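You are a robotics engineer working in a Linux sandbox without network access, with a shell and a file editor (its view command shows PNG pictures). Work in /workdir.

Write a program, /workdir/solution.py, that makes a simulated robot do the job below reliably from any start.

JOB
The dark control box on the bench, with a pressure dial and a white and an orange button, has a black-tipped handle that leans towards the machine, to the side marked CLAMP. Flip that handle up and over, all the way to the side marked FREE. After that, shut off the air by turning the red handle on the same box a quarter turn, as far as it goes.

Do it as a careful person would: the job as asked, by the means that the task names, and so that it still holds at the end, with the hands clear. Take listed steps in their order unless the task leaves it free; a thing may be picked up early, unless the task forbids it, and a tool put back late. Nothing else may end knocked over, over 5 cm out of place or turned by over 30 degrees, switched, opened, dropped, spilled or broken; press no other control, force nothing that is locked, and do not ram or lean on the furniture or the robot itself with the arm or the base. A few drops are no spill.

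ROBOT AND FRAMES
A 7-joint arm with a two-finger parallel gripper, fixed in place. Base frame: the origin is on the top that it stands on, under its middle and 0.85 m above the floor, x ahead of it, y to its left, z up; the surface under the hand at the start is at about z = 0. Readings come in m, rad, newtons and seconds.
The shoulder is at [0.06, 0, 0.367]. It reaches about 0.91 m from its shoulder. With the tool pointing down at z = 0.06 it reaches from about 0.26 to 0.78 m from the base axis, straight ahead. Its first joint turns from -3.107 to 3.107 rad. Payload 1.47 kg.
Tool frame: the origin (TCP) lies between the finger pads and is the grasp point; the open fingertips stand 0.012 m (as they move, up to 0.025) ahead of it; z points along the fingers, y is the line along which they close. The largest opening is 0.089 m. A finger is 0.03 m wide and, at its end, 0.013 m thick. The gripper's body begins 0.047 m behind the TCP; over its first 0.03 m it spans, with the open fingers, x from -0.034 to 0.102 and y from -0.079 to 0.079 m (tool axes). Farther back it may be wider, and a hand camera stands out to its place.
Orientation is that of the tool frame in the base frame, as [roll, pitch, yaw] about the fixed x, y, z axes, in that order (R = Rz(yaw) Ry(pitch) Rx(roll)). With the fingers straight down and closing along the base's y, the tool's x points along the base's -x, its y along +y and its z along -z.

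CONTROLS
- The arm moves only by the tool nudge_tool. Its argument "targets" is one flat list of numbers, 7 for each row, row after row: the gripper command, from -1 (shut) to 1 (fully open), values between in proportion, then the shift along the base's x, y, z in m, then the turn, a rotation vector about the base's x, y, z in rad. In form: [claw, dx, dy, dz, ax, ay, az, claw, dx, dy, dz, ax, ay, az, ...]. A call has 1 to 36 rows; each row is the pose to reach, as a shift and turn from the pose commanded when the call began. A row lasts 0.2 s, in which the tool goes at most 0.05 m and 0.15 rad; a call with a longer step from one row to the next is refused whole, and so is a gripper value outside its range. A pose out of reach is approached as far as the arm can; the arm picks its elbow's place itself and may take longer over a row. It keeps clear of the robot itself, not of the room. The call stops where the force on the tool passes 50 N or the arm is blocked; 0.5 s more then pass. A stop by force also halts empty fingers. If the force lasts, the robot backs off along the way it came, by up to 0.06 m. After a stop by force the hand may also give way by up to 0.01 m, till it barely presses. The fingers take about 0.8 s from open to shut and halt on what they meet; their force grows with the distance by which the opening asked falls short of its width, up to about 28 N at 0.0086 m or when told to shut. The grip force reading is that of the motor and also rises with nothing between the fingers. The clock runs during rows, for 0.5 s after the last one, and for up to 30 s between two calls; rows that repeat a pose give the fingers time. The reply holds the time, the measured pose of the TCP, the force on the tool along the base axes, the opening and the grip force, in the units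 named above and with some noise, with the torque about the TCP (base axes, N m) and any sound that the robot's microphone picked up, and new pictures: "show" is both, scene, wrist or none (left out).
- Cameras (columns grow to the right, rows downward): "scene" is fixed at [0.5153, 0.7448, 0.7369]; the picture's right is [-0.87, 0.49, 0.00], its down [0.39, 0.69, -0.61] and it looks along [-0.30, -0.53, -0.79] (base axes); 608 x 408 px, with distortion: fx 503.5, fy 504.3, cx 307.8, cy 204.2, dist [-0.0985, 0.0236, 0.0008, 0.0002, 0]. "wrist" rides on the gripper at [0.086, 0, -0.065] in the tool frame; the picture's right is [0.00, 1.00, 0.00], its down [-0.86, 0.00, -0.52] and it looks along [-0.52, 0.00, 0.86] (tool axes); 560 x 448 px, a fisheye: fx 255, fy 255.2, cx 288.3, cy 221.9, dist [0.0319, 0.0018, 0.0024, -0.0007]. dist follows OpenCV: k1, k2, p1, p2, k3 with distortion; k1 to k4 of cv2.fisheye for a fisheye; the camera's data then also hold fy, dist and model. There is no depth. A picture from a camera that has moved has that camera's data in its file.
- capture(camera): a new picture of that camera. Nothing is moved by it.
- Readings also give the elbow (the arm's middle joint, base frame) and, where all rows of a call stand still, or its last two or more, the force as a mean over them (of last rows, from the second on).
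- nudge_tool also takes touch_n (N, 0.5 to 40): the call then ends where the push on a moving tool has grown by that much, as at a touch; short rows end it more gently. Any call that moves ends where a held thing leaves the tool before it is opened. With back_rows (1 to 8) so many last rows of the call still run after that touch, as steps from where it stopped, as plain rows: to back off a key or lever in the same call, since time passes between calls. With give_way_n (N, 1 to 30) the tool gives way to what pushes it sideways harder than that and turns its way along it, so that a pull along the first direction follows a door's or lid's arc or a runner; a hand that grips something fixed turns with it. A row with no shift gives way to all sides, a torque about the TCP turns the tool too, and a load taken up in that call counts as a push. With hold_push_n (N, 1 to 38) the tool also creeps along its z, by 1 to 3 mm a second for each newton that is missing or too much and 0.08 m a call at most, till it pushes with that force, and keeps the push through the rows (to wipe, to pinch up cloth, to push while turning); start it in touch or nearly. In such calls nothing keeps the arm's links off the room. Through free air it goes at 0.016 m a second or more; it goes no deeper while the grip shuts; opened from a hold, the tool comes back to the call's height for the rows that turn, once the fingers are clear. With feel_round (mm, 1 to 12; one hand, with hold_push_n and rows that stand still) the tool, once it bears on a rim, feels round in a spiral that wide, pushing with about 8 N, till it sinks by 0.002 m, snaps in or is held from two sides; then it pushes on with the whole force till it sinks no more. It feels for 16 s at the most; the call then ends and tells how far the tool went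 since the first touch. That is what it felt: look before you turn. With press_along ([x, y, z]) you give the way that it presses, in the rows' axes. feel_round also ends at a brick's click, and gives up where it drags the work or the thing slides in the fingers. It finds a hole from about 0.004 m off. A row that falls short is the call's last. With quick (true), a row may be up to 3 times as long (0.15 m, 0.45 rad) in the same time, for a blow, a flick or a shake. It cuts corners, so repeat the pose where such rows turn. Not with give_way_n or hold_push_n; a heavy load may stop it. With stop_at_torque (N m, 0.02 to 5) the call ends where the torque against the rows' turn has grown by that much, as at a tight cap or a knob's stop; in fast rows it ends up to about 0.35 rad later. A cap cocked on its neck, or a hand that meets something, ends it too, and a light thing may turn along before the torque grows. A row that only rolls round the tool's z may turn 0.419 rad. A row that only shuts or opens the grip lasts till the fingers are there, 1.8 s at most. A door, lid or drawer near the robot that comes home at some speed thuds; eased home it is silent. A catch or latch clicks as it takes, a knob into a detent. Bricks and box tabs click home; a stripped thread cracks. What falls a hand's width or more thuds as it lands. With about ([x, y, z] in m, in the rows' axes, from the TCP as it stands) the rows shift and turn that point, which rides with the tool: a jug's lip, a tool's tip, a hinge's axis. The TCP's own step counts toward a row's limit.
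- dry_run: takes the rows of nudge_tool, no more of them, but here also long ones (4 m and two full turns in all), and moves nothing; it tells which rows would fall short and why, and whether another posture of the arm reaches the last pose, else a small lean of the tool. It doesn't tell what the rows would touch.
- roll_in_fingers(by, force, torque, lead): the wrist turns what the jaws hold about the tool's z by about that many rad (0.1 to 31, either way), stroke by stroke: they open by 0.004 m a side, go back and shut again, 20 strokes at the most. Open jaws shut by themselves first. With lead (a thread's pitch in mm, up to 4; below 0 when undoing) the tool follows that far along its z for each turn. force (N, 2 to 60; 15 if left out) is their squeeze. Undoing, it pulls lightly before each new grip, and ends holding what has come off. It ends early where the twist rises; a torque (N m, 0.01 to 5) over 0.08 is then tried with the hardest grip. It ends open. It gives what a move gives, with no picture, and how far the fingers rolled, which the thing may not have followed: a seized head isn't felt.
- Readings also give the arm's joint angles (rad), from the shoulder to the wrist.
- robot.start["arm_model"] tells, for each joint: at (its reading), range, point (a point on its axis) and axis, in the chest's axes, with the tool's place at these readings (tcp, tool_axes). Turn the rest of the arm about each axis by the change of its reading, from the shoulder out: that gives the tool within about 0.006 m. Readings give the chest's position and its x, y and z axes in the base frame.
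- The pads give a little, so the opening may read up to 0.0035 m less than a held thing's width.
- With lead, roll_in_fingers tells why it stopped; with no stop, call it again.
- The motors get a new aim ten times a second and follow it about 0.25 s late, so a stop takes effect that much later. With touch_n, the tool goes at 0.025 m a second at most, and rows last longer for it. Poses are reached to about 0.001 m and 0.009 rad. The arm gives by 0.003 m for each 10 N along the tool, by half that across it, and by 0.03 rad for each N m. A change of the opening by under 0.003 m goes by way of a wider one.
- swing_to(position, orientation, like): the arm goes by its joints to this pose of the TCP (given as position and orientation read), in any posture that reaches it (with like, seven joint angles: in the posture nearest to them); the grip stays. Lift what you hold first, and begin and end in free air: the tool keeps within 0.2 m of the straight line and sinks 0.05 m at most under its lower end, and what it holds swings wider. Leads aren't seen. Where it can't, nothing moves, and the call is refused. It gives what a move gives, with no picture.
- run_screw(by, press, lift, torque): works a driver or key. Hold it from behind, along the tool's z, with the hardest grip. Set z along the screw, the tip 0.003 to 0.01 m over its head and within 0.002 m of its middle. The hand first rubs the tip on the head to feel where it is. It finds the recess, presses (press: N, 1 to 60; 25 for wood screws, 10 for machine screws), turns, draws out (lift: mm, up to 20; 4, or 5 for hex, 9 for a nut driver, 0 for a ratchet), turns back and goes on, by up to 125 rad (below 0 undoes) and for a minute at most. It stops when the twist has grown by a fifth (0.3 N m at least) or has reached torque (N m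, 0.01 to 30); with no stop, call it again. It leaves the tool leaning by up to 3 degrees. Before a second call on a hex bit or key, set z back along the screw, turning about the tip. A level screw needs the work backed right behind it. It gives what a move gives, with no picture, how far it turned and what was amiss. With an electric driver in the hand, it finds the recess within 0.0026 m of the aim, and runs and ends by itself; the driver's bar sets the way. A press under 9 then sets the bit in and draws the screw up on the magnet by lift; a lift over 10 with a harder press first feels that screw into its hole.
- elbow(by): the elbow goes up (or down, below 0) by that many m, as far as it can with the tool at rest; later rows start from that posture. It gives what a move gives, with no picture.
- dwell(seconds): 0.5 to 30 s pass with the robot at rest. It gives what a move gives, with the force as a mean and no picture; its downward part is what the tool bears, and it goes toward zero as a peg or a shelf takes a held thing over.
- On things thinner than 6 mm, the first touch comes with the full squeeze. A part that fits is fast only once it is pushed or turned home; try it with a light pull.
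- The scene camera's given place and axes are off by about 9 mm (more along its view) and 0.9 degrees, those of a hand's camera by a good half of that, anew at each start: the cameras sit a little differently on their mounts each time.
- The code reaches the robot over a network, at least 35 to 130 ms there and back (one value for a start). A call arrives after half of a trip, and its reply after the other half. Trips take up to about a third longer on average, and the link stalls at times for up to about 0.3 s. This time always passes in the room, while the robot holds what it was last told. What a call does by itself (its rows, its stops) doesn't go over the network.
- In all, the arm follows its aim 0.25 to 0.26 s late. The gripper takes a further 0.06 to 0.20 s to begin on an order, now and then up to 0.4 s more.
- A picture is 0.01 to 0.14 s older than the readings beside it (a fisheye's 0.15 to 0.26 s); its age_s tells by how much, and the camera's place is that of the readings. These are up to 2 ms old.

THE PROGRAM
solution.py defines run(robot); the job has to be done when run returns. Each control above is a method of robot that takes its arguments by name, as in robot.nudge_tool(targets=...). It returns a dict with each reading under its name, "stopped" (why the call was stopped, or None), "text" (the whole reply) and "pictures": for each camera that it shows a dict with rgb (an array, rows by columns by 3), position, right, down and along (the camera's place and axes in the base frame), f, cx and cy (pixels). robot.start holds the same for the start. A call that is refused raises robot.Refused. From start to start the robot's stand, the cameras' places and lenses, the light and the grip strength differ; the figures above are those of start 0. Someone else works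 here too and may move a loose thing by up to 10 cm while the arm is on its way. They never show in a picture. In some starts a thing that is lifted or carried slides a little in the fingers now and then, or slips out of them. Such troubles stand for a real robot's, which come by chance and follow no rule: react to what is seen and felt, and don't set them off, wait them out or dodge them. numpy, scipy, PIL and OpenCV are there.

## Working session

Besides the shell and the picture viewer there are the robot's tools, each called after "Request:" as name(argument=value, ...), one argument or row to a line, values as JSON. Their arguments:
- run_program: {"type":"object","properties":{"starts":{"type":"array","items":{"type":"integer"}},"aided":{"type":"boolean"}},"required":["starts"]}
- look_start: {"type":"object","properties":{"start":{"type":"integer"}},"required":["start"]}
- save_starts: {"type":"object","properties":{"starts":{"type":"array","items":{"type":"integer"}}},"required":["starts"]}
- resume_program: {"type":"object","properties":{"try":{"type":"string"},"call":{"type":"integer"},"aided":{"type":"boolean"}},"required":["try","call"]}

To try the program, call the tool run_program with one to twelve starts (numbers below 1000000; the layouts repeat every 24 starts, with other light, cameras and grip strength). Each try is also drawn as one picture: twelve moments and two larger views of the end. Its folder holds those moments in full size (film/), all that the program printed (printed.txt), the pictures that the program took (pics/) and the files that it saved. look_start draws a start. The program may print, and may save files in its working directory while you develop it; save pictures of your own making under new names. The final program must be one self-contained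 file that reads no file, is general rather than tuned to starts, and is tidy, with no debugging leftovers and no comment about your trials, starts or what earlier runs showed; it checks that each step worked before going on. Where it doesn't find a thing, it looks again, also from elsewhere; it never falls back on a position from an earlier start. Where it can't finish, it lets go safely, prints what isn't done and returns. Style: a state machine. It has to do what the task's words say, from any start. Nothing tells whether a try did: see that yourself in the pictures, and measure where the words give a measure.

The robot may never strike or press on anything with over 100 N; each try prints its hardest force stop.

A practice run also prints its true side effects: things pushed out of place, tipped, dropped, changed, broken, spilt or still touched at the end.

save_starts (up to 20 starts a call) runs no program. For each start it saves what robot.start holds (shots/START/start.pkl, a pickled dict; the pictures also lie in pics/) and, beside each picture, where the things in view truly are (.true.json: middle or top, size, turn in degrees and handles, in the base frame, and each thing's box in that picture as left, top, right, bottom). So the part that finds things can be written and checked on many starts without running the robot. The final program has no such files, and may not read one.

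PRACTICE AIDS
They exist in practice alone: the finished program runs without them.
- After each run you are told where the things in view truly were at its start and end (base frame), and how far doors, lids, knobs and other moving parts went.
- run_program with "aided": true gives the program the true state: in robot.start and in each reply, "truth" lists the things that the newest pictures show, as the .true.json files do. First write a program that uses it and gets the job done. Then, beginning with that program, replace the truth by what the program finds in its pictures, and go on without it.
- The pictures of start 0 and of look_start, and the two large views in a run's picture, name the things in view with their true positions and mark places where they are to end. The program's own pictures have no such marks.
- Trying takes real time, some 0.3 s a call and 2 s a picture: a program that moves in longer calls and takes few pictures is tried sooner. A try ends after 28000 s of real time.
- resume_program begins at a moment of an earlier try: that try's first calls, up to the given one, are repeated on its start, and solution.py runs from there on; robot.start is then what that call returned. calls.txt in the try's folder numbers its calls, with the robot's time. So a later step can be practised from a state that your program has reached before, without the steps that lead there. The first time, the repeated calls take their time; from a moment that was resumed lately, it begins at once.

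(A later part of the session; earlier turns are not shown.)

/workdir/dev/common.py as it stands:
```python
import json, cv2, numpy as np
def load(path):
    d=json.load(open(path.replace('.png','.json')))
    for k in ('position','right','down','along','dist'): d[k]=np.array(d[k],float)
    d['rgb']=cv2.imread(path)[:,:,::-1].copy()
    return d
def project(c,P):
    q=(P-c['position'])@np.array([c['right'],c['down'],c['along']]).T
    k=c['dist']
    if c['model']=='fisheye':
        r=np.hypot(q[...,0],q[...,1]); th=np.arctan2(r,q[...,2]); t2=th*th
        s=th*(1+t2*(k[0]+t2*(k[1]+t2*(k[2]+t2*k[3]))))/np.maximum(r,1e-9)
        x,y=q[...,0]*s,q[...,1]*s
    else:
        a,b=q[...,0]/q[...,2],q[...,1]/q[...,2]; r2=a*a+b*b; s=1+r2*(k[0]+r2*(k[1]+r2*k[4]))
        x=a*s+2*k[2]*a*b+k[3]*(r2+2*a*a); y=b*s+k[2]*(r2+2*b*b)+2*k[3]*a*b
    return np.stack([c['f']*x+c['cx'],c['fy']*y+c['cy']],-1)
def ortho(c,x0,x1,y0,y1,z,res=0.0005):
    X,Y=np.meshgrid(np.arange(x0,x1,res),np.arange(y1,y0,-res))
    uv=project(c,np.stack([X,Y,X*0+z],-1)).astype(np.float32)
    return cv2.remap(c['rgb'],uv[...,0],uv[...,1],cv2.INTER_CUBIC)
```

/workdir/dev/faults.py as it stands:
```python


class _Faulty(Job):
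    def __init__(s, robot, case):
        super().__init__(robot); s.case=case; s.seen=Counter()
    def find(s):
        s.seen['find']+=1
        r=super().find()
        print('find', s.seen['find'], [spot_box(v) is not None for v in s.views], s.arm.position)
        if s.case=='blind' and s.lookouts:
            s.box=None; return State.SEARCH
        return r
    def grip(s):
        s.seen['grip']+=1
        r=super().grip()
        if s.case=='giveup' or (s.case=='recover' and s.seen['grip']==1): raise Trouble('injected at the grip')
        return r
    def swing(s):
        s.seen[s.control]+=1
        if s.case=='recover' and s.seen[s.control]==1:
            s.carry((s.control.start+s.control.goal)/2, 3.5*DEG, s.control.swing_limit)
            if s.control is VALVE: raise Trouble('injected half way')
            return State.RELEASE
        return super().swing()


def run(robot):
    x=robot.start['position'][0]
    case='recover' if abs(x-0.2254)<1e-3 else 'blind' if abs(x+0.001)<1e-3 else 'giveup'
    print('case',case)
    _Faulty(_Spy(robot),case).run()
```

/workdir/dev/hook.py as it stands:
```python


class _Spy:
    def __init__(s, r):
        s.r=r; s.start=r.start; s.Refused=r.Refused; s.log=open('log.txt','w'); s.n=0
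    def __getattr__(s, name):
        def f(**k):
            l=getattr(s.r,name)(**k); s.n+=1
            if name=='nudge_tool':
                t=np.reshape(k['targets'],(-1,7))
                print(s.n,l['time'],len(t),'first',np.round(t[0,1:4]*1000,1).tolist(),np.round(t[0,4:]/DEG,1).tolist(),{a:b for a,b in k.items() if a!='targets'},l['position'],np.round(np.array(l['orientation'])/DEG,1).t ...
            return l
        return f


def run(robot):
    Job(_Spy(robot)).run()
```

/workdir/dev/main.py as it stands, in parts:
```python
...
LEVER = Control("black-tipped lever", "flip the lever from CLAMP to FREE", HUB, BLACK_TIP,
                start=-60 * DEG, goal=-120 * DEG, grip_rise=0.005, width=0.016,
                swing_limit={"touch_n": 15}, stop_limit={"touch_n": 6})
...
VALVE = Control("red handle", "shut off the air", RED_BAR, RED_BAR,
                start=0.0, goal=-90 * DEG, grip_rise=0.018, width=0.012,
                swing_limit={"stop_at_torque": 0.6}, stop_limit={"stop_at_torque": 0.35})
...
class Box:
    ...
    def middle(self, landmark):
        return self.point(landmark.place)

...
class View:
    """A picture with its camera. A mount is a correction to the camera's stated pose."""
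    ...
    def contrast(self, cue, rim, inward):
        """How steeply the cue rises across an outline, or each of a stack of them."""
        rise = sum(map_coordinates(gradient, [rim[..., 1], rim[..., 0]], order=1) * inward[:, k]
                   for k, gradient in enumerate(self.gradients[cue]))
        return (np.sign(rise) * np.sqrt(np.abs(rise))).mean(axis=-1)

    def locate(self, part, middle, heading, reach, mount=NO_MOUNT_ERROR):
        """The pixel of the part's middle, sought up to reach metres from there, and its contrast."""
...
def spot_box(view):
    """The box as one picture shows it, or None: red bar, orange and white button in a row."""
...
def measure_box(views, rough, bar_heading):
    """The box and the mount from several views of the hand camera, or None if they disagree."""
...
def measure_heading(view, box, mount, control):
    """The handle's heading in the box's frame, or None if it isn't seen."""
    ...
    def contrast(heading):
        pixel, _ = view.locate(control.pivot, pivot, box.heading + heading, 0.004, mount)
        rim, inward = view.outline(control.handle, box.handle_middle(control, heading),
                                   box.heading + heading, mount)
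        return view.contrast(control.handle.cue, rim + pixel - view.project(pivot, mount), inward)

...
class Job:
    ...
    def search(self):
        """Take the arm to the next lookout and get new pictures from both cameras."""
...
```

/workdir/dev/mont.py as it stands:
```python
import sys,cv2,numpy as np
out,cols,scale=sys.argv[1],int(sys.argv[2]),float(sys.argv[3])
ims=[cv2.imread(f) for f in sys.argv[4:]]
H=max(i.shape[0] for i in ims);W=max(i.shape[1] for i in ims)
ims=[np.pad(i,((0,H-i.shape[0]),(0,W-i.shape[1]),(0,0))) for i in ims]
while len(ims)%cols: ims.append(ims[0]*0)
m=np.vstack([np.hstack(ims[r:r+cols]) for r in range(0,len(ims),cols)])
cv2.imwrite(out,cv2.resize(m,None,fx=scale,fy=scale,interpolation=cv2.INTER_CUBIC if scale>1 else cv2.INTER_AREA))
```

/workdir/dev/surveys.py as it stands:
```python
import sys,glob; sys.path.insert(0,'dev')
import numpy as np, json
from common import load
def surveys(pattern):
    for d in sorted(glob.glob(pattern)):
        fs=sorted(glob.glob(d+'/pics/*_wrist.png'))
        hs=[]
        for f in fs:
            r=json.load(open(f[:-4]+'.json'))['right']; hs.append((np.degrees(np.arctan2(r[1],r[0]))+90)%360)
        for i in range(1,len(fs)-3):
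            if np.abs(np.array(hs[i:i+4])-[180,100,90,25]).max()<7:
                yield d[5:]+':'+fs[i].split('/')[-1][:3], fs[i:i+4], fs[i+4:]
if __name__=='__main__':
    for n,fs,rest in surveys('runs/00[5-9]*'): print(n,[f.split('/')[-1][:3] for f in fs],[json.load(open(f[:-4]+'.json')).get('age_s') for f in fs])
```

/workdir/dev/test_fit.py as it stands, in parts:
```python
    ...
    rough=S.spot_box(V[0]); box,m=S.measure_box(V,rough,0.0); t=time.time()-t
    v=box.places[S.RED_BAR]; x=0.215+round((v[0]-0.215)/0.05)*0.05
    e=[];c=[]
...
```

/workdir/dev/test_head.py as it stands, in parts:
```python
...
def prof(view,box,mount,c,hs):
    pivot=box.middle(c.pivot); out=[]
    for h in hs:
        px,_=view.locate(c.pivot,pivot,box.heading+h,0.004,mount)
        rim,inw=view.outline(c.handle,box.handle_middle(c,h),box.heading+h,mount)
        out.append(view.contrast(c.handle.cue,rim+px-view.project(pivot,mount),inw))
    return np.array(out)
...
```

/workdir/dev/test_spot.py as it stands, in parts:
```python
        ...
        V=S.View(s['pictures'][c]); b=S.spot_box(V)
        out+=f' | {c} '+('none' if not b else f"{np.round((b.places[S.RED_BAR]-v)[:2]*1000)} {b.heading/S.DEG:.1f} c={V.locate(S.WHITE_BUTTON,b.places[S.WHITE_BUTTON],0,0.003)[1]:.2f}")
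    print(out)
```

```bash
cd /workdir && cat > /tmp/t.py <<'E'
import sys; sys.path.insert(0,'dev')
from test_head import *
np.set_printoptions(precision=2,suppress=True,linewidth=200)
for n,fs,rest in surveys('runs/008*'):
    V=[S.View(load(f)) for f in fs]; box,m=S.measure_box(V,S.spot_box(V[0]),0)
    for f,c,h in ((rest[0],S.LEVER,S.LEVER.start),(rest[1],S.LEVER,S.LEVER.goal),(rest[-1],S.LEVER,S.LEVER.goal),(rest[3],S.VALVE,S.VALVE.goal),(rest[-1],S.VALVE,S.VALVE.goal)):
        print(n,c.name[0],prof(S.View(load(f)),box,m,c,h+np.arange(-3,3.1,0.5)*S.DEG))
E
python3 /tmp/t.py; sed -i 's/box.places\[S.RED_BAR\]/box.origin/g; s/b.places\[S.RED_BAR\]/b.origin/g' dev/test_spot.py; cat dev/test_spot.py
```

```text
008_start11:005 b [0.01 0.03 0.07 0.16 0.23 0.29 0.31 0.28 0.22 0.12 0.06 0.04 0.03]
008_start11:005 b [0.01 0.03 0.07 0.15 0.23 0.28 0.3  0.27 0.2  0.1  0.04 0.03 0.02]
008_start11:005 b [0.05 0.08 0.16 0.22 0.26 0.28 0.28 0.26 0.23 0.18 0.12 0.07 0.05]
008_start11:005 r [0.31 0.31 0.32 0.33 0.33 0.33 0.33 0.33 0.33 0.32 0.32 0.31 0.31]
008_start11:005 r [0.28 0.29 0.29 0.29 0.29 0.29 0.29 0.29 0.29 0.29 0.29 0.29 0.29]
008_start18:005 b [-0.    0.02  0.04  0.13  0.21  0.29  0.33  0.3   0.24  0.14  0.06  0.03  0.02]
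008_start18:005 b [0.02 0.02 0.04 0.11 0.2  0.29 0.31 0.28 0.2  0.08 0.03 0.01 0.01]
008_start18:005 b [0.05 0.08 0.15 0.22 0.27 0.29 0.3  0.28 0.24 0.19 0.11 0.06 0.04]
008_start18:005 r [0.31 0.32 0.32 0.33 0.33 0.33 0.33 0.33 0.33 0.33 0.32 0.31 0.31]
008_start18:005 r [0.3 0.3 0.3 0.3 0.3 0.3 0.3 0.3 0.3 0.3 0.3 0.3 0.3]
008_start41:005 b [-0.01  0.    0.03  0.13  0.22  0.29  0.32  0.29  0.21  0.1   0.05  0.04  0.03]
008_start41:005 b [ 0.03  0.03  0.05  0.11  0.2   0.28  0.31  0.26  0.16  0.06  0.02  0.01 -0.  ]
008_start41:005 b [0.05 0.07 0.13 0.22 0.27 0.3  0.3  0.28 0.24 0.18 0.11 0.06 0.05]
008_start41:005 r [0.3  0.31 0.32 0.32 0.33 0.33 0.33 0.33 0.33 0.32 0.32 0.31 0.3 ]
008_start41:005 r [0.3  0.3  0.31 0.31 0.31 0.31 0.31 0.31 0.31 0.31 0.31 0.31 0.3 ]
import sys,pickle,json,glob,time; sys.path.insert(0,'.')
import numpy as np, solution as S
for d in sorted(glob.glob('shots/*'),key=lambda s:int(s[6:])):
    s=pickle.load(open(d+'/start.pkl','rb'))
    v=[t for c in('scene','wrist') for t in json.load(open(f'{d}/pics/000_{c}.true.json'))['things'] if t['name']=='air valve'][0]['centre']
    out=d
    for c in('scene','wrist'):
        V=S.View(s['pictures'][c]); b=S.spot_box(V)
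        out+=f' | {c} '+('none' if not b else f"{np.round((b.origin-v)[:2]*1000)} {b.heading/S.DEG:.1f} c={V.locate(S.WHITE_BUTTON,b.places[S.WHITE_BUTTON],0,0.003)[1]:.2f}")
    print(out)
```

```bash
cd /workdir && sed -i 's/b.places\[S.WHITE_BUTTON\]/b.middle(S.WHITE_BUTTON)/' dev/test_spot.py && cp dev/main.py solution.py && python3 dev/test_spot.py | awk '{print}' | grep -c "scene none | wrist none"; python3 dev/test_spot.py | grep "scene none"; awk 'length>100{print FILENAME": "FNR": "length}' solution.py; python3 -m pyflakes solution.py 2>&1 | head; sed -n '58,270p' solution.py
```

```text
0
shots/33 | scene none | wrist [ 4. -1.] 0.1 c=0.40
solution.py: 195: 101
python3.13: No module named pyflakes
# ----------------------------------------------------------- the control box

@dataclass(frozen=True, eq=False)
class Part:
    """A convex piece of the box, known by its outline."""
    cue: str            # the colour in which it stands out
    shape: np.ndarray   # points on its surface, from its middle
    place: tuple        # its middle in the box's frame


@dataclass(frozen=True, eq=False)
class Control:
    """A handle that turns clockwise about an upright axis, from start to goal."""
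    name: str
    task: str
    pivot: Part         # the part whose middle lies on the axis
    handle: Part        # the part to grip; its place is from the pivot, at heading 0
    start: float        # headings in the box's frame
    goal: float
    grip_rise: float    # of the TCP over the handle's middle
    width: float        # of the handle
    swing_limit: dict   # load that ends the swing
    stop_limit: dict    # load that marks the end stop


# The box's frame has its origin in the middle of the red handle, z up, and x
# along the box towards the lever's end.
RED_BAR = Part("red", block((0.047, 0.0115, 0.017), 0.001), (0.0, 0.0, 0.0))
ORANGE_BUTTON = Part("orange", cylinder(0.0109, 0.0015), (0.065, -0.010, -0.022))
WHITE_BUTTON = Part("white", cylinder(0.0144, 0.001), (0.123, -0.010, -0.0285))
HUB = Part("black", cylinder(0.0149, 0.0095), (0.222, 0.015, -0.008))
BLACK_TIP = Part("black", Rotation.from_euler("y", 81 * DEG).apply(
    np.vstack([cylinder(0.0077, 0.026), cylinder(0.0057, 0.030)])), (0.0705, 0.0, 0.0155))
LANDMARKS = (RED_BAR, ORANGE_BUTTON, WHITE_BUTTON, HUB)
BOX_MIDDLE = np.array([0.11, 0.0, 0.0])
RED_BAR_HEIGHT = 0.076  # over the bench; a first guess, which the survey replaces

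LEVER = Control("black-tipped lever", "flip the lever from CLAMP to FREE", HUB, BLACK_TIP,
                start=-60 * DEG, goal=-120 * DEG, grip_rise=0.005, width=0.016,
                swing_limit={"touch_n": 15}, stop_limit={"touch_n": 6})
# The fingertips have to stay above the brass nut under the red handle.
VALVE = Control("red handle", "shut off the air", RED_BAR, RED_BAR,
                start=0.0, goal=-90 * DEG, grip_rise=0.018, width=0.012,
                swing_limit={"stop_at_torque": 0.6}, stop_limit={"stop_at_torque": 0.35})
CONTROLS = (LEVER, VALVE)


@dataclass(frozen=True)
class Box:
    """The box's frame in the base frame."""
    origin: np.ndarray
    heading: float

    @classmethod
    def through(cls, bar, part, place):
        """The box with its red bar here and this other landmark towards that place."""
        return cls(bar, heading_of(place - bar) - heading_of(part.place))

    def point(self, offset):
        return self.origin + about_z(self.heading).apply(offset)

    def middle(self, landmark):
        return self.point(landmark.place)

    def handle_middle(self, control, heading):
        return self.point(control.pivot.place + about_z(heading).apply(control.handle.place))


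# -------------------------------------------------------------------- vision

MIN_CONTRAST = 0.17     # of an outline that counts as seen
MAX_PIXEL_ERROR = 2.0   # of a sighting that agrees with the fitted box
MIN_AGREEING = 0.75     # share of all sightings that there could be
MOUNT_SPREAD = np.array([0.006] * 3 + [0.01] * 3)   # of the hand camera's shift and turn
PIXEL_SPREAD = 0.3
NO_MOUNT_ERROR = np.zeros(6)


class View:
    """A picture with its camera. A mount is a correction to the camera's stated pose."""

    def __init__(self, picture):
        self.position = np.array(picture["position"], float)
        self.axes = np.array([picture[k] for k in ("right", "down", "along")], float).T
        self.matrix = np.array([[picture["f"], 0, picture["cx"]],
                                [0, picture.get("fy", picture["f"]), picture["cy"]],
                                [0, 0, 1]], float)
        self.dist = np.array(picture.get("dist", np.zeros(5)), float)
        self.fisheye = picture.get("model") == "fisheye"
        self.rgb = np.asarray(picture["rgb"])
        r, g, b = np.moveaxis(self.rgb / 255.0, -1, 0)
        cues = {"red": r - np.maximum(g, b), "orange": np.minimum(r, g) - b,
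                "white": np.minimum(np.minimum(r, g), b), "black": -(r + g + b) / 3}
        self.gradients = {name: [gaussian_filter(cue, 1.0, order=o) for o in ((0, 1), (1, 0))]
                          for name, cue in cues.items()}

    def project(self, points, mount=NO_MOUNT_ERROR):
        """Pixels, one row for each point of the base frame."""
        local = (np.atleast_2d(points) - self.position) @ self.axes - mount[:3]
        local = (local @ Rotation.from_rotvec(mount[3:]).as_matrix())[:, None]
        lens = cv2.fisheye if self.fisheye else cv2
        return lens.projectPoints(local, np.zeros(3), np.zeros(3), self.matrix, self.dist)[0][:, 0]

    def at_height(self, pixel, height):
        """The point at this height that the pixel shows."""
        lens = cv2.fisheye if self.fisheye else cv2
        x, y = lens.undistortPoints(np.array([[pixel]], float), self.matrix, self.dist).ravel()
        ray = self.axes @ [x, y, 1.0]
        return self.position + ray * (height - self.position[2]) / min(ray[2], -1e-6)

    def blobs(self, hue, hue_range):
        """Middle pixels of the vivid patches of this hue (in degrees)."""
        smooth = cv2.GaussianBlur(self.rgb.astype(np.float32) / 255, (0, 0), 0.8)
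        h, s, v = np.moveaxis(cv2.cvtColor(smooth, cv2.COLOR_RGB2HSV), -1, 0)
        mask = (np.abs((h - hue + 180) % 360 - 180) < hue_range) & (s > 0.35) & (v > 0.25)
        _, _, stats, middles = cv2.connectedComponentsWithStats(mask.astype(np.uint8))
        return middles[1:][stats[1:, cv2.CC_STAT_AREA] >= 10]

    def outline(self, part, middle, heading, mount):
        """Evenly spaced pixels round the part's silhouette, and their inward normals."""
        pixels = self.project(middle + about_z(heading).apply(part.shape), mount)
        hull = cv2.convexHull(pixels.astype(np.float32))[:, 0]
        hull = np.vstack([hull, hull[:1]])
        run = np.r_[0, np.cumsum(np.linalg.norm(np.diff(hull, axis=0), axis=1))]
        steps = np.linspace(0, run[-1], 80, endpoint=False)
        rim = np.column_stack([np.interp(steps, run, hull[:, k]) for k in (0, 1)])
        along = np.roll(rim, -1, axis=0) - np.roll(rim, 1, axis=0)
        along /= np.maximum(np.linalg.norm(along, axis=1, keepdims=True), 1e-9)
        return rim, np.column_stack([-along[:, 1], along[:, 0]])

    def contrast(self, cue, rim, inward):
        """How steeply the cue rises across an outline, or each of a stack of them."""
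        rise = sum(map_coordinates(gradient, [rim[..., 1], rim[..., 0]], order=1) * inward[:, k]
                   for k, gradient in enumerate(self.gradients[cue]))
        return (np.sign(rise) * np.sqrt(np.abs(rise))).mean(axis=-1)

    def locate(self, part, middle, heading, reach, mount=NO_MOUNT_ERROR):
        """The pixel of the part's middle, sought up to reach metres from there, and its contrast."""
        rim, inward = self.outline(part, middle, heading, mount)
        span = np.ceil(reach * self.matrix[0, 0] / np.linalg.norm(middle - self.position))
        shift = np.zeros(2)
        for offsets in (np.arange(-span, span + 1), np.linspace(-1, 1, 21)):
            shifts = shift + np.array(list(product(offsets, repeat=2)))
            contrasts = self.contrast(part.cue, rim + shifts[:, None], inward)
            shift = shifts[contrasts.argmax()]
        return self.project(middle, mount)[0] + shift, contrasts.max()


def spot_box(view):
    """The box as one picture shows it, or None: red bar, orange and white button in a row."""
    def height(part):
        return RED_BAR_HEIGHT + part.place[2]

    bars = [view.at_height(p, height(RED_BAR)) for p in view.blobs(355, 16)]
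    buttons = [view.at_height(p, height(ORANGE_BUTTON)) for p in view.blobs(36, 16)]
    best, best_contrast = None, MIN_CONTRAST
    for bar, button in product(bars, buttons):
        box = Box.through(bar, ORANGE_BUTTON, button)
        misfit = np.linalg.norm(box.middle(ORANGE_BUTTON) - button)
        if misfit > 0.015 or np.linalg.norm(bar[:2]) > 1.0:
            continue
        pixel, contrast = view.locate(WHITE_BUTTON, box.middle(WHITE_BUTTON), 0.0, 0.015)
        if contrast > best_contrast:
            white = view.at_height(pixel, height(WHITE_BUTTON))
            best, best_contrast = Box.through(bar, WHITE_BUTTON, white), contrast
    return best


def sight_landmarks(view, box, bar_heading, reach, mount):
    """(view, part, pixel) for each landmark that the view shows near its expected place."""
    found = [(part, *view.locate(part, box.middle(part), box.heading + bar_heading, reach, mount))
             for part in LANDMARKS]
    return [(view, part, pixel) for part, pixel, contrast in found if contrast > MIN_CONTRAST]


def fit_box(sightings, rough):
    """Fit the box and the hand camera's mount; give both, and how many sightings agree."""
    def unpack(x):
        return Box(x[:3], x[3]), x[4:]

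    def errors(box, mount):
        return np.reshape([view.project(box.middle(part), mount)[0] - pixel
                           for view, part, pixel in sightings], (-1, 2))

    def residuals(x):
        box, mount = unpack(x)
        return np.r_[errors(box, mount).ravel() / PIXEL_SPREAD, mount / MOUNT_SPREAD]

    guess = np.r_[rough.origin, rough.heading, NO_MOUNT_ERROR]
    fit = least_squares(residuals, guess, loss="soft_l1", f_scale=2.0, x_scale=0.001)
    box, mount = unpack(fit.x)
    return box, mount, np.sum(np.linalg.norm(errors(box, mount), axis=1) < MAX_PIXEL_ERROR)


def measure_box(views, rough, bar_heading):
    """The box and the mount from several views of the hand camera, or None if they disagree."""
    sightings = [s for view in views for s in
                 sight_landmarks(view, spot_box(view) or rough, bar_heading, 0.02, NO_MOUNT_ERROR)]
    box, mount, agreeing = fit_box(sightings, rough)
    for _ in range(2):
        if np.linalg.norm(box.origin - rough.origin) > 0.05:
            return None
        sightings = [s for view in views
                     for s in sight_landmarks(view, box, bar_heading, 0.005, mount)]
        box, mount, agreeing = fit_box(sightings, box)
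    return (box, mount) if agreeing >= MIN_AGREEING * len(views) * len(LANDMARKS) else None


def measure_heading(view, box, mount, control):
    """The handle's heading in the box's frame, or None if it isn't seen."""
    pivot = box.middle(control.pivot)

    def contrast(heading):
```

```bash
cd /workdir && python3 - <<'E'
p='dev/main.py'; s=open(p).read()
a='"""The pixel of the part\'s middle, sought up to reach metres from there, and its contrast."""'
assert a in s
s=s.replace(a,'"""The pixel of the part\'s middle, sought within reach of there, and its contrast."""')
s=s.replace("@dataclass(frozen=True)\nclass Box:","@dataclass(frozen=True, eq=False)\nclass Box:")
open(p,'w').write(s)
E
cat > dev/test_light.py <<'E'
import sys; sys.path.insert(0,'dev')
import numpy as np, cv2, main as S
from common import load
from surveys import surveys
from multiprocessing import Pool
CASES={'dark':(0.6,[1,1,1],0,3),'bright':(1.4,[1,1,1],0,3),'warm':(1,[1.15,1,0.82],0,3),'cold':(1,[0.85,1,1.18],0,3),'blur':(1,[1,1,1],1.1,3),'grain':(1,[1,1,1],0,12),'darkblur':(0.75,[1,1,1],0.8,8)}
def one(a):
    (n,fs,rest),case=a; g,c,b,z=CASES[case]; rng=np.random.default_rng(0)
    def V(f):
        d=load(f); im=d['rgb']*g*np.array(c,float)
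        if b: im=cv2.GaussianBlur(im,(0,0),b)
        d['rgb']=np.clip(im+rng.normal(0,z,im.shape),0,255).astype(np.uint8); return S.View(d)
    W=[V(f) for f in fs]; r=S.spot_box(W[0])
    if not r: return f'{n} {case}: NO SPOT'
    o=S.measure_box(W,r,0)
    if not o: return f'{n} {case}: NO FIT'
    box,m=o; x=0.215+round((box.origin[0]-0.215)/0.05)*0.05
    hs=[S.measure_heading(V(f),box,m,k) for f,k in((rest[0],S.LEVER),(rest[-1],S.LEVER),(rest[-1],S.VALVE))]
    return f'{n} {case}: {np.round((box.origin-[x,0.475,0.076])*1000,1)} '+str([None if h is None else round(float(h/S.DEG),1) for h in hs])
if __name__=='__main__':
    L=[s for s in surveys('runs/00[578]*') if s[0] in('005_start33:005','007_start16:005','008_start11:005','008_start18:005','008_start41:005')]
    with Pool(4) as P:
        for r in P.imap(one,[(s,c) for c in CASES for s in L]): print(r)
E
python3 dev/test_light.py
```

```text
005_start33:005 dark: [-0.   0.5 -0.4] [-60.0, -120.2, -89.7]
007_start16:005 dark: [ 0.2 -0.1 -0.3] [-60.0, -120.2, -90.2]
008_start11:005 dark: [-0.3 -0.1  0.4] [-60.0, -120.2, -89.7]
008_start18:005 dark: [-0.7 -0.  -0.3] [-60.0, -120.2, -89.5]
008_start41:005 dark: [ 0.3  0.6 -0.3] [-60.0, -120.2, -90.0]
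005_start33:005 bright: NO SPOT
007_start16:005 bright: [ 0.4  0.3 -0.3] [-60.0, -120.2, -90.0]
008_start11:005 bright: [-0.2  0.1  0.3] [-60.0, -120.0, -89.7]
008_start18:005 bright: [-0.6  0.1 -0.4] [-60.0, -120.2, -90.0]
008_start41:005 bright: [ 0.4  0.7 -0.4] [-60.0, -120.2, -89.7]
005_start33:005 warm: [-0.1  0.4 -0.1] [-60.0, -120.2, -89.7]
007_start16:005 warm: [ 0.1 -0.2 -0.2] [-60.0, -120.2, -90.2]
008_start11:005 warm: [-0.4 -0.2  0.7] [-60.0, -120.2, -89.7]
008_start18:005 warm: [-0.8 -0.2  0.1] [-60.0, -120.2, -89.7]
008_start41:005 warm: [ 0.2  0.4 -0.2] [-60.0, -120.2, -90.0]
005_start33:005 cold: NO SPOT
007_start16:005 cold: [ 0.3 -0.  -0.5] [-60.2, -120.2, -90.2]
008_start11:005 cold: [-0.2 -0.1  0.3] [-60.0, -120.2, -89.7]
008_start18:005 cold: [-0.6 -0.1 -0.5] [-60.0, -120.2, -89.7]
008_start41:005 cold: [ 0.4  0.6 -0.6] [-60.0, -120.2, -89.7]
005_start33:005 blur: [-0.1  0.4 -0.4] [-60.0, -120.2, -89.7]
007_start16:005 blur: [ 0.2 -0.  -0.3] [-60.2, -120.2, -90.2]
008_start11:005 blur: [-0.4 -0.1  0.3] [-60.0, -120.2, -89.7]
008_start18:005 blur: [-0.7 -0.  -0.2] [-60.0, -120.0, -89.5]
008_start41:005 blur: [ 0.2  0.5 -0.4] [-60.0, -120.0, -90.0]
005_start33:005 grain: [-0.   0.5 -0.4] [-60.0, -120.2, -89.7]
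007_start16:005 grain: [ 0.2 -0.1 -0.2] [-60.0, -120.2, -90.5]
008_start11:005 grain: [-0.2  0.2  0.4] [-60.0, -120.2, -89.5]
008_start18:005 grain: [-0.7 -0.1 -0.2] [-60.0, -120.2, -89.2]
008_start41:005 grain: [ 0.3  0.6 -0.3] [-60.0, -120.2, -89.7]
005_start33:005 darkblur: [-0.1  0.4 -0.3] [-60.0, -120.2, -89.7]
007_start16:005 darkblur: [ 0.2 -0.2 -0.2] [-60.2, -120.2, -90.7]
008_start11:005 darkblur: [-0.3  0.3  0.4] [-60.0, -120.2, -89.5]
008_start18:005 darkblur: [-0.7 -0.  -0.1] [-60.0, -120.0, -89.2]
008_start41:005 darkblur: [ 0.2  0.5 -0.4] [-60.0, -120.2, -89.7]
```

Request:
save_starts(
  starts=[42,43,44,45,46,47,48,49,50,51,52,53,54,55,56,57,58,59,60,61],
)

```text
shots/42: start.pkl, pics/000_scene.true.json, pics/000_wrist.true.json
shots/43: start.pkl, pics/000_scene.true.json, pics/000_wrist.true.json
shots/44: start.pkl, pics/000_scene.true.json, pics/000_wrist.true.json
shots/45: start.pkl, pics/000_scene.true.json, pics/000_wrist.true.json
shots/46: start.pkl, pics/000_scene.true.json, pics/000_wrist.true.json
shots/47: start.pkl, pics/000_scene.true.json, pics/000_wrist.true.json
shots/48: start.pkl, pics/000_scene.true.json, pics/000_wrist.true.json
shots/49: start.pkl, pics/000_scene.true.json, pics/000_wrist.true.json
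shots/50: start.pkl, pics/000_scene.true.json, pics/000_wrist.true.json
shots/51: start.pkl, pics/000_scene.true.json, pics/000_wrist.true.json
shots/52: start.pkl, pics/000_scene.true.json, pics/000_wrist.true.json
shots/53: start.pkl, pics/000_scene.true.json, pics/000_wrist.true.json
shots/54: start.pkl, pics/000_scene.true.json, pics/000_wrist.true.json
shots/55: start.pkl, pics/000_scene.true.json, pics/000_wrist.true.json
shots/56: start.pkl, pics/000_scene.true.json, pics/000_wrist.true.json
shots/57: start.pkl, pics/000_scene.true.json, pics/000_wrist.true.json
shots/58: start.pkl, pics/000_scene.true.json, pics/000_wrist.true.json
shots/59: start.pkl, pics/000_scene.true.json, pics/000_wrist.true.json
shots/60: start.pkl, pics/000_scene.true.json, pics/000_wrist.true.json
shots/61: start.pkl, pics/000_scene.true.json, pics/000_wrist.true.json
```

Request:
save_starts(
  starts=[62,63,64,65,66,67,68,69,70,71,72,73,74,75,76,77,78,79,80,81],
)

```text
shots/62: start.pkl, pics/000_scene.true.json, pics/000_wrist.true.json
shots/63: start.pkl, pics/000_scene.true.json, pics/000_wrist.true.json
shots/64: start.pkl, pics/000_scene.true.json, pics/000_wrist.true.json
shots/65: start.pkl, pics/000_scene.true.json, pics/000_wrist.true.json
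shots/66: start.pkl, pics/000_scene.true.json, pics/000_wrist.true.json
shots/67: start.pkl, pics/000_scene.true.json, pics/000_wrist.true.json
shots/68: start.pkl, pics/000_scene.true.json, pics/000_wrist.true.json
shots/69: start.pkl, pics/000_scene.true.json, pics/000_wrist.true.json
shots/70: start.pkl, pics/000_scene.true.json, pics/000_wrist.true.json
shots/71: start.pkl, pics/000_scene.true.json, pics/000_wrist.true.json
shots/72: start.pkl, pics/000_scene.true.json, pics/000_wrist.true.json
shots/73: start.pkl, pics/000_scene.true.json, pics/000_wrist.true.json
shots/74: start.pkl, pics/000_scene.true.json, pics/000_wrist.true.json
shots/75: start.pkl, pics/000_scene.true.json, pics/000_wrist.true.json
shots/76: start.pkl, pics/000_scene.true.json, pics/000_wrist.true.json
shots/77: start.pkl, pics/000_scene.true.json, pics/000_wrist.true.json
shots/78: start.pkl, pics/000_scene.true.json, pics/000_wrist.true.json
shots/79: start.pkl, pics/000_scene.true.json, pics/000_wrist.true.json
shots/80: start.pkl, pics/000_scene.true.json, pics/000_wrist.true.json
shots/81: start.pkl, pics/000_scene.true.json, pics/000_wrist.true.json
```

```bash
cd /workdir && cp dev/main.py solution.py && python3 dev/test_spot.py 2>&1 | tail -40; cat > /tmp/t.py <<'E'
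import sys,glob,pickle,json; sys.path.insert(0,'dev')
import numpy as np, cv2, main as S
# colour of the red bar and the orange button in each start picture
rows=[]
for d in sorted(glob.glob('shots/*'),key=lambda s:int(s[6:])):
    s=pickle.load(open(d+'/start.pkl','rb'))
    for c in('scene','wrist'):
        V=S.View(s['pictures'][c]); b=S.spot_box(V)
        if not b: continue
        hsv=cv2.cvtColor(cv2.GaussianBlur(V.rgb.astype(np.float32)/255,(0,0),0.8),cv2.COLOR_RGB2HSV)
        o=[]
        for p in (S.RED_BAR,S.ORANGE_BUTTON):
            px,_=V.locate(p,b.middle(p),b.heading,0.008); o+=list(hsv[int(round(px[1])),int(round(px[0]))])
        o[0]=(o[0]+180)%360-180
        rows.append((int(d[6:]),c=='wrist',*o))
r=np.array(rows); np.set_printoptions(precision=2,suppress=True,linewidth=200)
for w in (0,1):
    q=r[r[:,1]==w]; print('wrist' if w else 'scene',len(q)); print(np.percentile(q[:,2:],[0,5,50,95,100],axis=0)); print(q[np.argsort(q[:,6])[:4]])
E
python3 /tmp/t.py; python3 dev/mont.py /tmp/m.png 2 1.2 runs/005_start33/pics/005_wrist.png runs/008_start18/pics/005_wrist.png
```

```text
shots/42 | scene [ 5. 12.] 0.0 c=0.33 | wrist [-1. -5.] 2.2 c=0.38
shots/43 | scene [19.  2.] -1.5 c=0.34 | wrist [-5.  0.] 0.9 c=0.33
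shots/44 | scene [ 2. 12.] 1.0 c=0.38 | wrist [ 1. -9.] 1.3 c=0.33
shots/45 | scene [-10.  14.] 0.1 c=0.35 | wrist [1. 8.] 1.2 c=0.33
shots/46 | scene [ 3. -1.] 0.6 c=0.31 | wrist [-3. -4.] 0.0 c=0.33
shots/47 | scene [10.  5.] -0.3 c=0.38 | wrist [-0. -4.] -0.2 c=0.41
shots/48 | scene [-6.  5.] 1.3 c=0.35 | wrist none
shots/49 | scene [7. 5.] 0.4 c=0.36 | wrist none
shots/50 | scene [ -8. -24.] 0.3 c=0.36 | wrist [-6.  4.] 0.1 c=0.35
shots/51 | scene [24.  7.] 0.5 c=0.36 | wrist [-8.  6.] 0.4 c=0.33
shots/52 | scene [ 1. -0.] -0.1 c=0.40 | wrist [ -2. -11.] 1.5 c=0.36
shots/53 | scene [2. 3.] 0.4 c=0.39 | wrist none
shots/54 | scene [ -0. -16.] -0.4 c=0.38 | wrist [-6. -1.] -0.4 c=0.41
shots/55 | scene [-14.  -3.] 0.4 c=0.36 | wrist [-5. -2.] 0.5 c=0.31
shots/56 | scene [9. 8.] 0.4 c=0.35 | wrist [2. 8.] 0.4 c=0.35
shots/57 | scene [ -5. -14.] -0.5 c=0.36 | wrist [1. 3.] 0.2 c=0.33
shots/58 | scene [ 8. -5.] 0.4 c=0.31 | wrist [-1. -3.] -0.1 c=0.33
shots/59 | scene [28. -8.] -0.4 c=0.36 | wrist [ 2. -0.] -0.2 c=0.36
shots/60 | scene [  4. -10.] -0.3 c=0.39 | wrist [-5.  1.] -0.1 c=0.39
shots/61 | scene [14.  9.] -0.7 c=0.36 | wrist [-3.  3.] 2.0 c=0.36
shots/62 | scene [3. 5.] -0.1 c=0.38 | wrist [-0. -2.] 0.7 c=0.41
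shots/63 | scene [18. 19.] -1.8 c=0.34 | wrist none
shots/64 | scene [13. -5.] 0.8 c=0.34 | wrist [ 4. -4.] -0.2 c=0.34
shots/65 | scene [-13. -11.] -0.1 c=0.39 | wrist [-5.  2.] -0.1 c=0.36
shots/66 | scene [  1. -11.] 1.2 c=0.37 | wrist [7. 4.] 0.7 c=0.30
shots/67 | scene [11. -3.] 0.8 c=0.37 | wrist [ -1. -17.] 2.0 c=0.37
shots/68 | scene [9. 1.] 0.5 c=0.32 | wrist [-2. -3.] -0.2 c=0.38
shots/69 | scene [3. 9.] 0.4 c=0.34 | wrist none
shots/70 | scene [-9.  8.] 0.3 c=0.33 | wrist [-3.  0.] 0.3 c=0.33
shots/71 | scene [ 1. -7.] 1.1 c=0.40 | wrist none
shots/72 | scene [9. 7.] 0.1 c=0.36 | wrist [-11.  -2.] -0.4 c=0.40
shots/73 | scene [ 8. -8.] -0.3 c=0.34 | wrist [-6.  3.] 0.9 c=0.39
shots/74 | scene [-6. -6.] -0.5 c=0.33 | wrist [-2.  2.] 0.6 c=0.40
shots/75 | scene [-4.  9.] -0.6 c=0.39 | wrist none
shots/76 | scene [-7. -2.] 0.9 c=0.32 | wrist [ 4. -5.] 0.1 c=0.41
shots/77 | scene [ 8. -1.] 1.0 c=0.37 | wrist [2. 3.] 0.5 c=0.36
shots/78 | scene [-7.  7.] -0.5 c=0.35 | wrist [-3. -6.] 0.5 c=0.37
shots/79 | scene [ -3. -14.] 0.7 c=0.35 | wrist [-2.  5.] 0.1 c=0.36
shots/80 | scene [-16.   8.] 0.8 c=0.33 | wrist [-4.  7.] 0.7 c=0.33
shots/81 | scene [21.  6.] -0.2 c=0.37 | wrist [-2. -4.] -0.4 c=0.34
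scene 79
[[-3.82  0.37  0.7  34.73  0.25  0.8 ]
 [-2.64  0.42  0.76 35.9   0.43  0.86]
 [-1.09  0.55  0.85 39.69  0.61  0.94]
 [ 1.12  0.61  0.94 43.3   0.68  1.  ]
 [ 2.63  0.67  0.99 47.38  0.7   1.  ]]
[[66.    0.   -3.82  0.37  0.84 45.85  0.25  0.89]
 [34.    0.   -2.57  0.37  0.83 40.24  0.38  0.86]
 [27.    0.    0.72  0.39  0.88 41.04  0.41  0.92]
 [11.    0.   -0.15  0.43  0.74 39.08  0.42  0.83]]
wrist 61
[[-3.53  0.46  0.5  34.89  0.37  0.76]
 [-2.61  0.56  0.53 37.8   0.51  0.83]
 [-1.2   0.66  0.78 40.4   0.66  0.93]
 [ 0.07  0.74  0.91 44.13  0.72  1.  ]
 [ 1.45  0.75  1.   60.    0.74  1.  ]]
[[42.    1.   -0.37  0.75  0.7  43.92  0.37  1.  ]
 [13.    1.   -0.05  0.69  0.63 42.14  0.43  0.93]
 [61.    1.   -0.71  0.73  0.57 44.13  0.47  1.  ]
 [25.    1.   -0.1   0.71  0.66 41.74  0.51  1.  ]]
```

View /tmp/m.png

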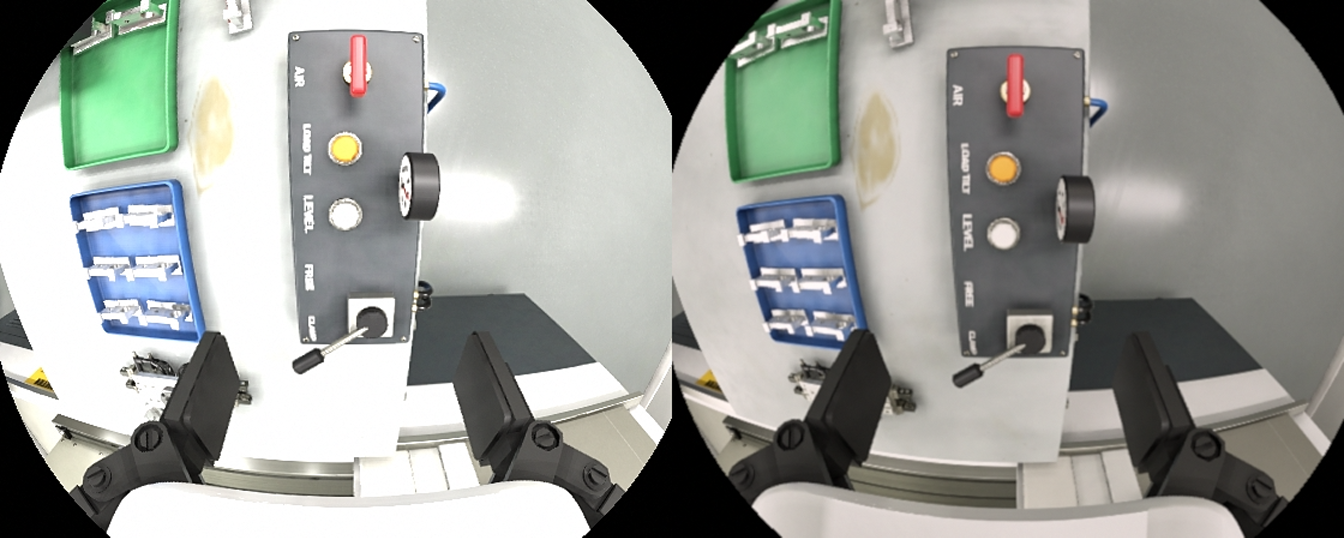

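```bash
cd /workdir && sed -i 's/view.blobs(36, 16)/view.blobs(42, 24)/; s/(s > 0.35) \& (v > 0.25)/(s > 0.3) \& (v > 0.2)/' dev/main.py && grep -n "blobs(\|s > 0.3" dev/main.py && cp dev/main.py solution.py && python3 dev/test_spot.py > /tmp/spot.txt; python3 - <<'E'
import re,numpy as np
L=open('/tmp/spot.txt').read().splitlines()
print(len(L),'scene none',sum('scene none' in l for l in L),'wrist none',sum('wrist none' in l for l in L))
for k in('scene','wrist'):
    m=[re.search(k+r' \[\s*(\S+)\s+(\S+)\] (\S+) c=(\S+)',l) for l in L]
    a=np.array([[float(x) for x in q.groups()] for q in m if q]); print(k,np.abs(a).max(0),a[:,3].min())
E
python3 dev/test_light.py | grep -E "NO|None|33"
```

```text
168:    def blobs(self, hue, hue_range):
172:        mask = (np.abs((h - hue + 180) % 360 - 180) < hue_range) & (s > 0.3) & (v > 0.2)
211:    bars = [view.at_height(p, height(RED_BAR)) for p in view.blobs(355, 16)]
212:    buttons = [view.at_height(p, height(ORANGE_BUTTON)) for p in view.blobs(42, 24)]
80 scene none 1 wrist none 19
scene [30.   32.    1.8   0.43] 0.3
wrist [15.   17.    2.8   0.42] 0.23
005_start33:005 dark: [-0.   0.5 -0.5] [-60.0, -120.2, -89.7]
005_start33:005 bright: [ 0.2  0.5 -0.5] [-60.0, -120.2, -89.7]
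005_start33:005 warm: [-0.1  0.3 -0.2] [-60.0, -120.2, -89.7]
005_start33:005 cold: [ 0.1  0.5 -0.7] [-60.0, -120.2, -89.7]
005_start33:005 blur: [-0.1  0.4 -0.4] [-60.0, -120.2, -89.7]
005_start33:005 grain: [-0.   0.5 -0.4] [-60.0, -120.2, -89.7]
005_start33:005 darkblur: [-0.1  0.5 -0.4] [-60.0, -120.2, -89.7]
```

```bash
cd /workdir && cat dev/main.py dev/hook.py dev/faults.py > solution.py; python3 -c "import solution"
```

```text
(no output)
```

Request:
run_program(
  starts=[0],
)

```text
start 0: the program ran to its end; ended at 164 s after 88 calls; force stops 0; side effects: none; picture: runs/012_start0/film.png
truly, at the start (base frame, m): clamp lever middle [0.452, 0.463, 0.075], turned to 60.0 degrees (shut 0.0, open 60.0); air valve middle [0.215, 0.475, 0.075], turned to 90.0 degrees (shut 0.0, open 90.0); gauge lift lever middle [0.058, 0.395, 0.192], turned to -0.0 degrees (shut 0.0, open 55.0); load tilt button middle [0.28, 0.465, 0.053], slid to -0.0 (shut 0.0, open 0.004); level button middle [0.338, 0.465, 0.053], slid to -0.0 (shut 0.0, open 0.004); gauge plunger middle [0.01, 0.42, 0.104], slid to -0.0 (shut 0.0, open 0.025); rejected bracket middle [0.115, 0.355, 0.018], turned -82.0 degrees; height comparator middle [0.01, 0.445, 0.125], turned -90.0 degrees; undrilled bracket middle [0.338, 0.24, 0.022], turned -4.0 degrees; drilled bracket middle [0.106, 0.238, 0.022], turned -2.0 degrees; finished parts tray middle [0.17, 0.2, 0.012], turned -90.0 degrees; gauge block middle [0.015, 0.295, 0.015], turned 0.0 degrees; undrilled bracket middle [0.4, 0.238, 0.022], turned 1.0 degrees; undrilled bracket middle [0.338, 0.159, 0.022], turned 3.0 degrees; drilled bracket middle [0.106, 0.16, 0.022], turned 3.0 degrees; gauge block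 middle [-0.04, 0.295, 0.02], turned 0.0 degrees
truly, at the end (base frame, m): clamp lever middle [0.422, 0.463, 0.075], turned to -0.0 degrees (shut 0.0, open 60.0); air valve middle [0.215, 0.475, 0.075], turned to 0.0 degrees (shut 0.0, open 90.0); pressure gauge needle middle [0.302, 0.509, 0.085], turned to -119.4 degrees (shut -121.0, open 121.0); level button middle [0.338, 0.465, 0.053], slid to -0.0 (shut 0.0, open 0.004); load tilt button middle [0.28, 0.465, 0.053], slid to -0.0 (shut 0.0, open 0.004); undrilled bracket middle [0.338, 0.24, 0.022], turned -4.0 degrees; gauge lift lever middle [0.058, 0.395, 0.192], turned to -0.0 degrees (shut 0.0, open 55.0); undrilled bracket middle [0.4, 0.238, 0.022], turned 1.0 degrees; undrilled bracket middle [0.462, 0.239, 0.022], turned -3.0 degrees; blank parts tray middle [0.4, 0.2, 0.012], turned -90.0 degrees; rejected bracket middle [0.115, 0.355, 0.018], turned -82.0 degrees; undrilled bracket middle [0.338, 0.159, 0.022], turned 3.0 degrees; undrilled bracket middle [0.4, 0.16, 0.022], turned -1.0 degrees; finished parts tray middle [0.17, 0.2, 0.012], turned -90.0 degrees; first gripper left jaw middle [0.575, 0.316, 0.013], slid to 0.0 (shut 0.0, open 0.005); gauge plunger middle [0.01, 0.42, 0.104], slid to -0.0 (shut 0.0, open 0.025)
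truly, parts that move: clamp lever turns from 0 (shut) to 60 (open) degrees: 60 at the start, -0 to 60 on the way, -0 at the end; air valve turns from 0 (shut) to 90 (open) degrees: 90 at the start, -0 to 90 on the way, 0 at the end; gauge lift lever turns from 0 (shut) to 55 (open) degrees: -0 at the start, -0 to -0 on the way, -0 at the end; load tilt button slides from 0 (shut) to 4 (open) mm: -0 at the start, -0 to -0 on the way, -0 at the end; level button slides from 0 (shut) to 4 (open) mm: -0 at the start, -0 to -0 on the way, -0 at the end; gauge plunger slides from 0 (shut) to 25 (open) mm: -0 at the start, -0 to -0 on the way, -0 at the end; first gripper left jaw slides from 0 (shut) to 5 (open) mm: 0 at the start, 0 to 0 on the way, 0 at the end; first gripper right jaw slides from 0 (shut) to 5 (open) mm: 0 at the start, 0 to 0 on the way, 0 at the end
case recover
find 1 [True, True] [0.2254 0.4166 0.3119]
Box measured: red handle at [0.2149 0.4748 0.0756], lever's hub at [0.4369 0.4897 0.0676].
The black-tipped lever is 60.0 degrees from its goal.
GRIP: injected at the grip
find 2 [True, True] [0.3185 0.3163 0.3498]
Box measured: red handle at [0.2149 0.475  0.0756], lever's hub at [0.437  0.4893 0.0676].
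The black-tipped lever is 59.8 degrees from its goal.
The black-tipped lever is 29.5 degrees from its goal.
The black-tipped lever is -0.3 degrees from its goal.
The red handle is 90.3 degrees from its goal.
SWING: injected half way
find 3 [False, True] [0.4423 0.0803 0.3483]
Box measured: red handle at [0.215  0.4745 0.0758], lever's hub at [0.437  0.4897 0.0678].
The red handle is 45.3 degrees from its goal.
The red handle is 0.3 degrees from its goal.
The black-tipped lever is -0.3 degrees from its goal.
The red handle is 0.3 degrees from its goal.
Done: the lever is at FREE and the air is shut off.
```

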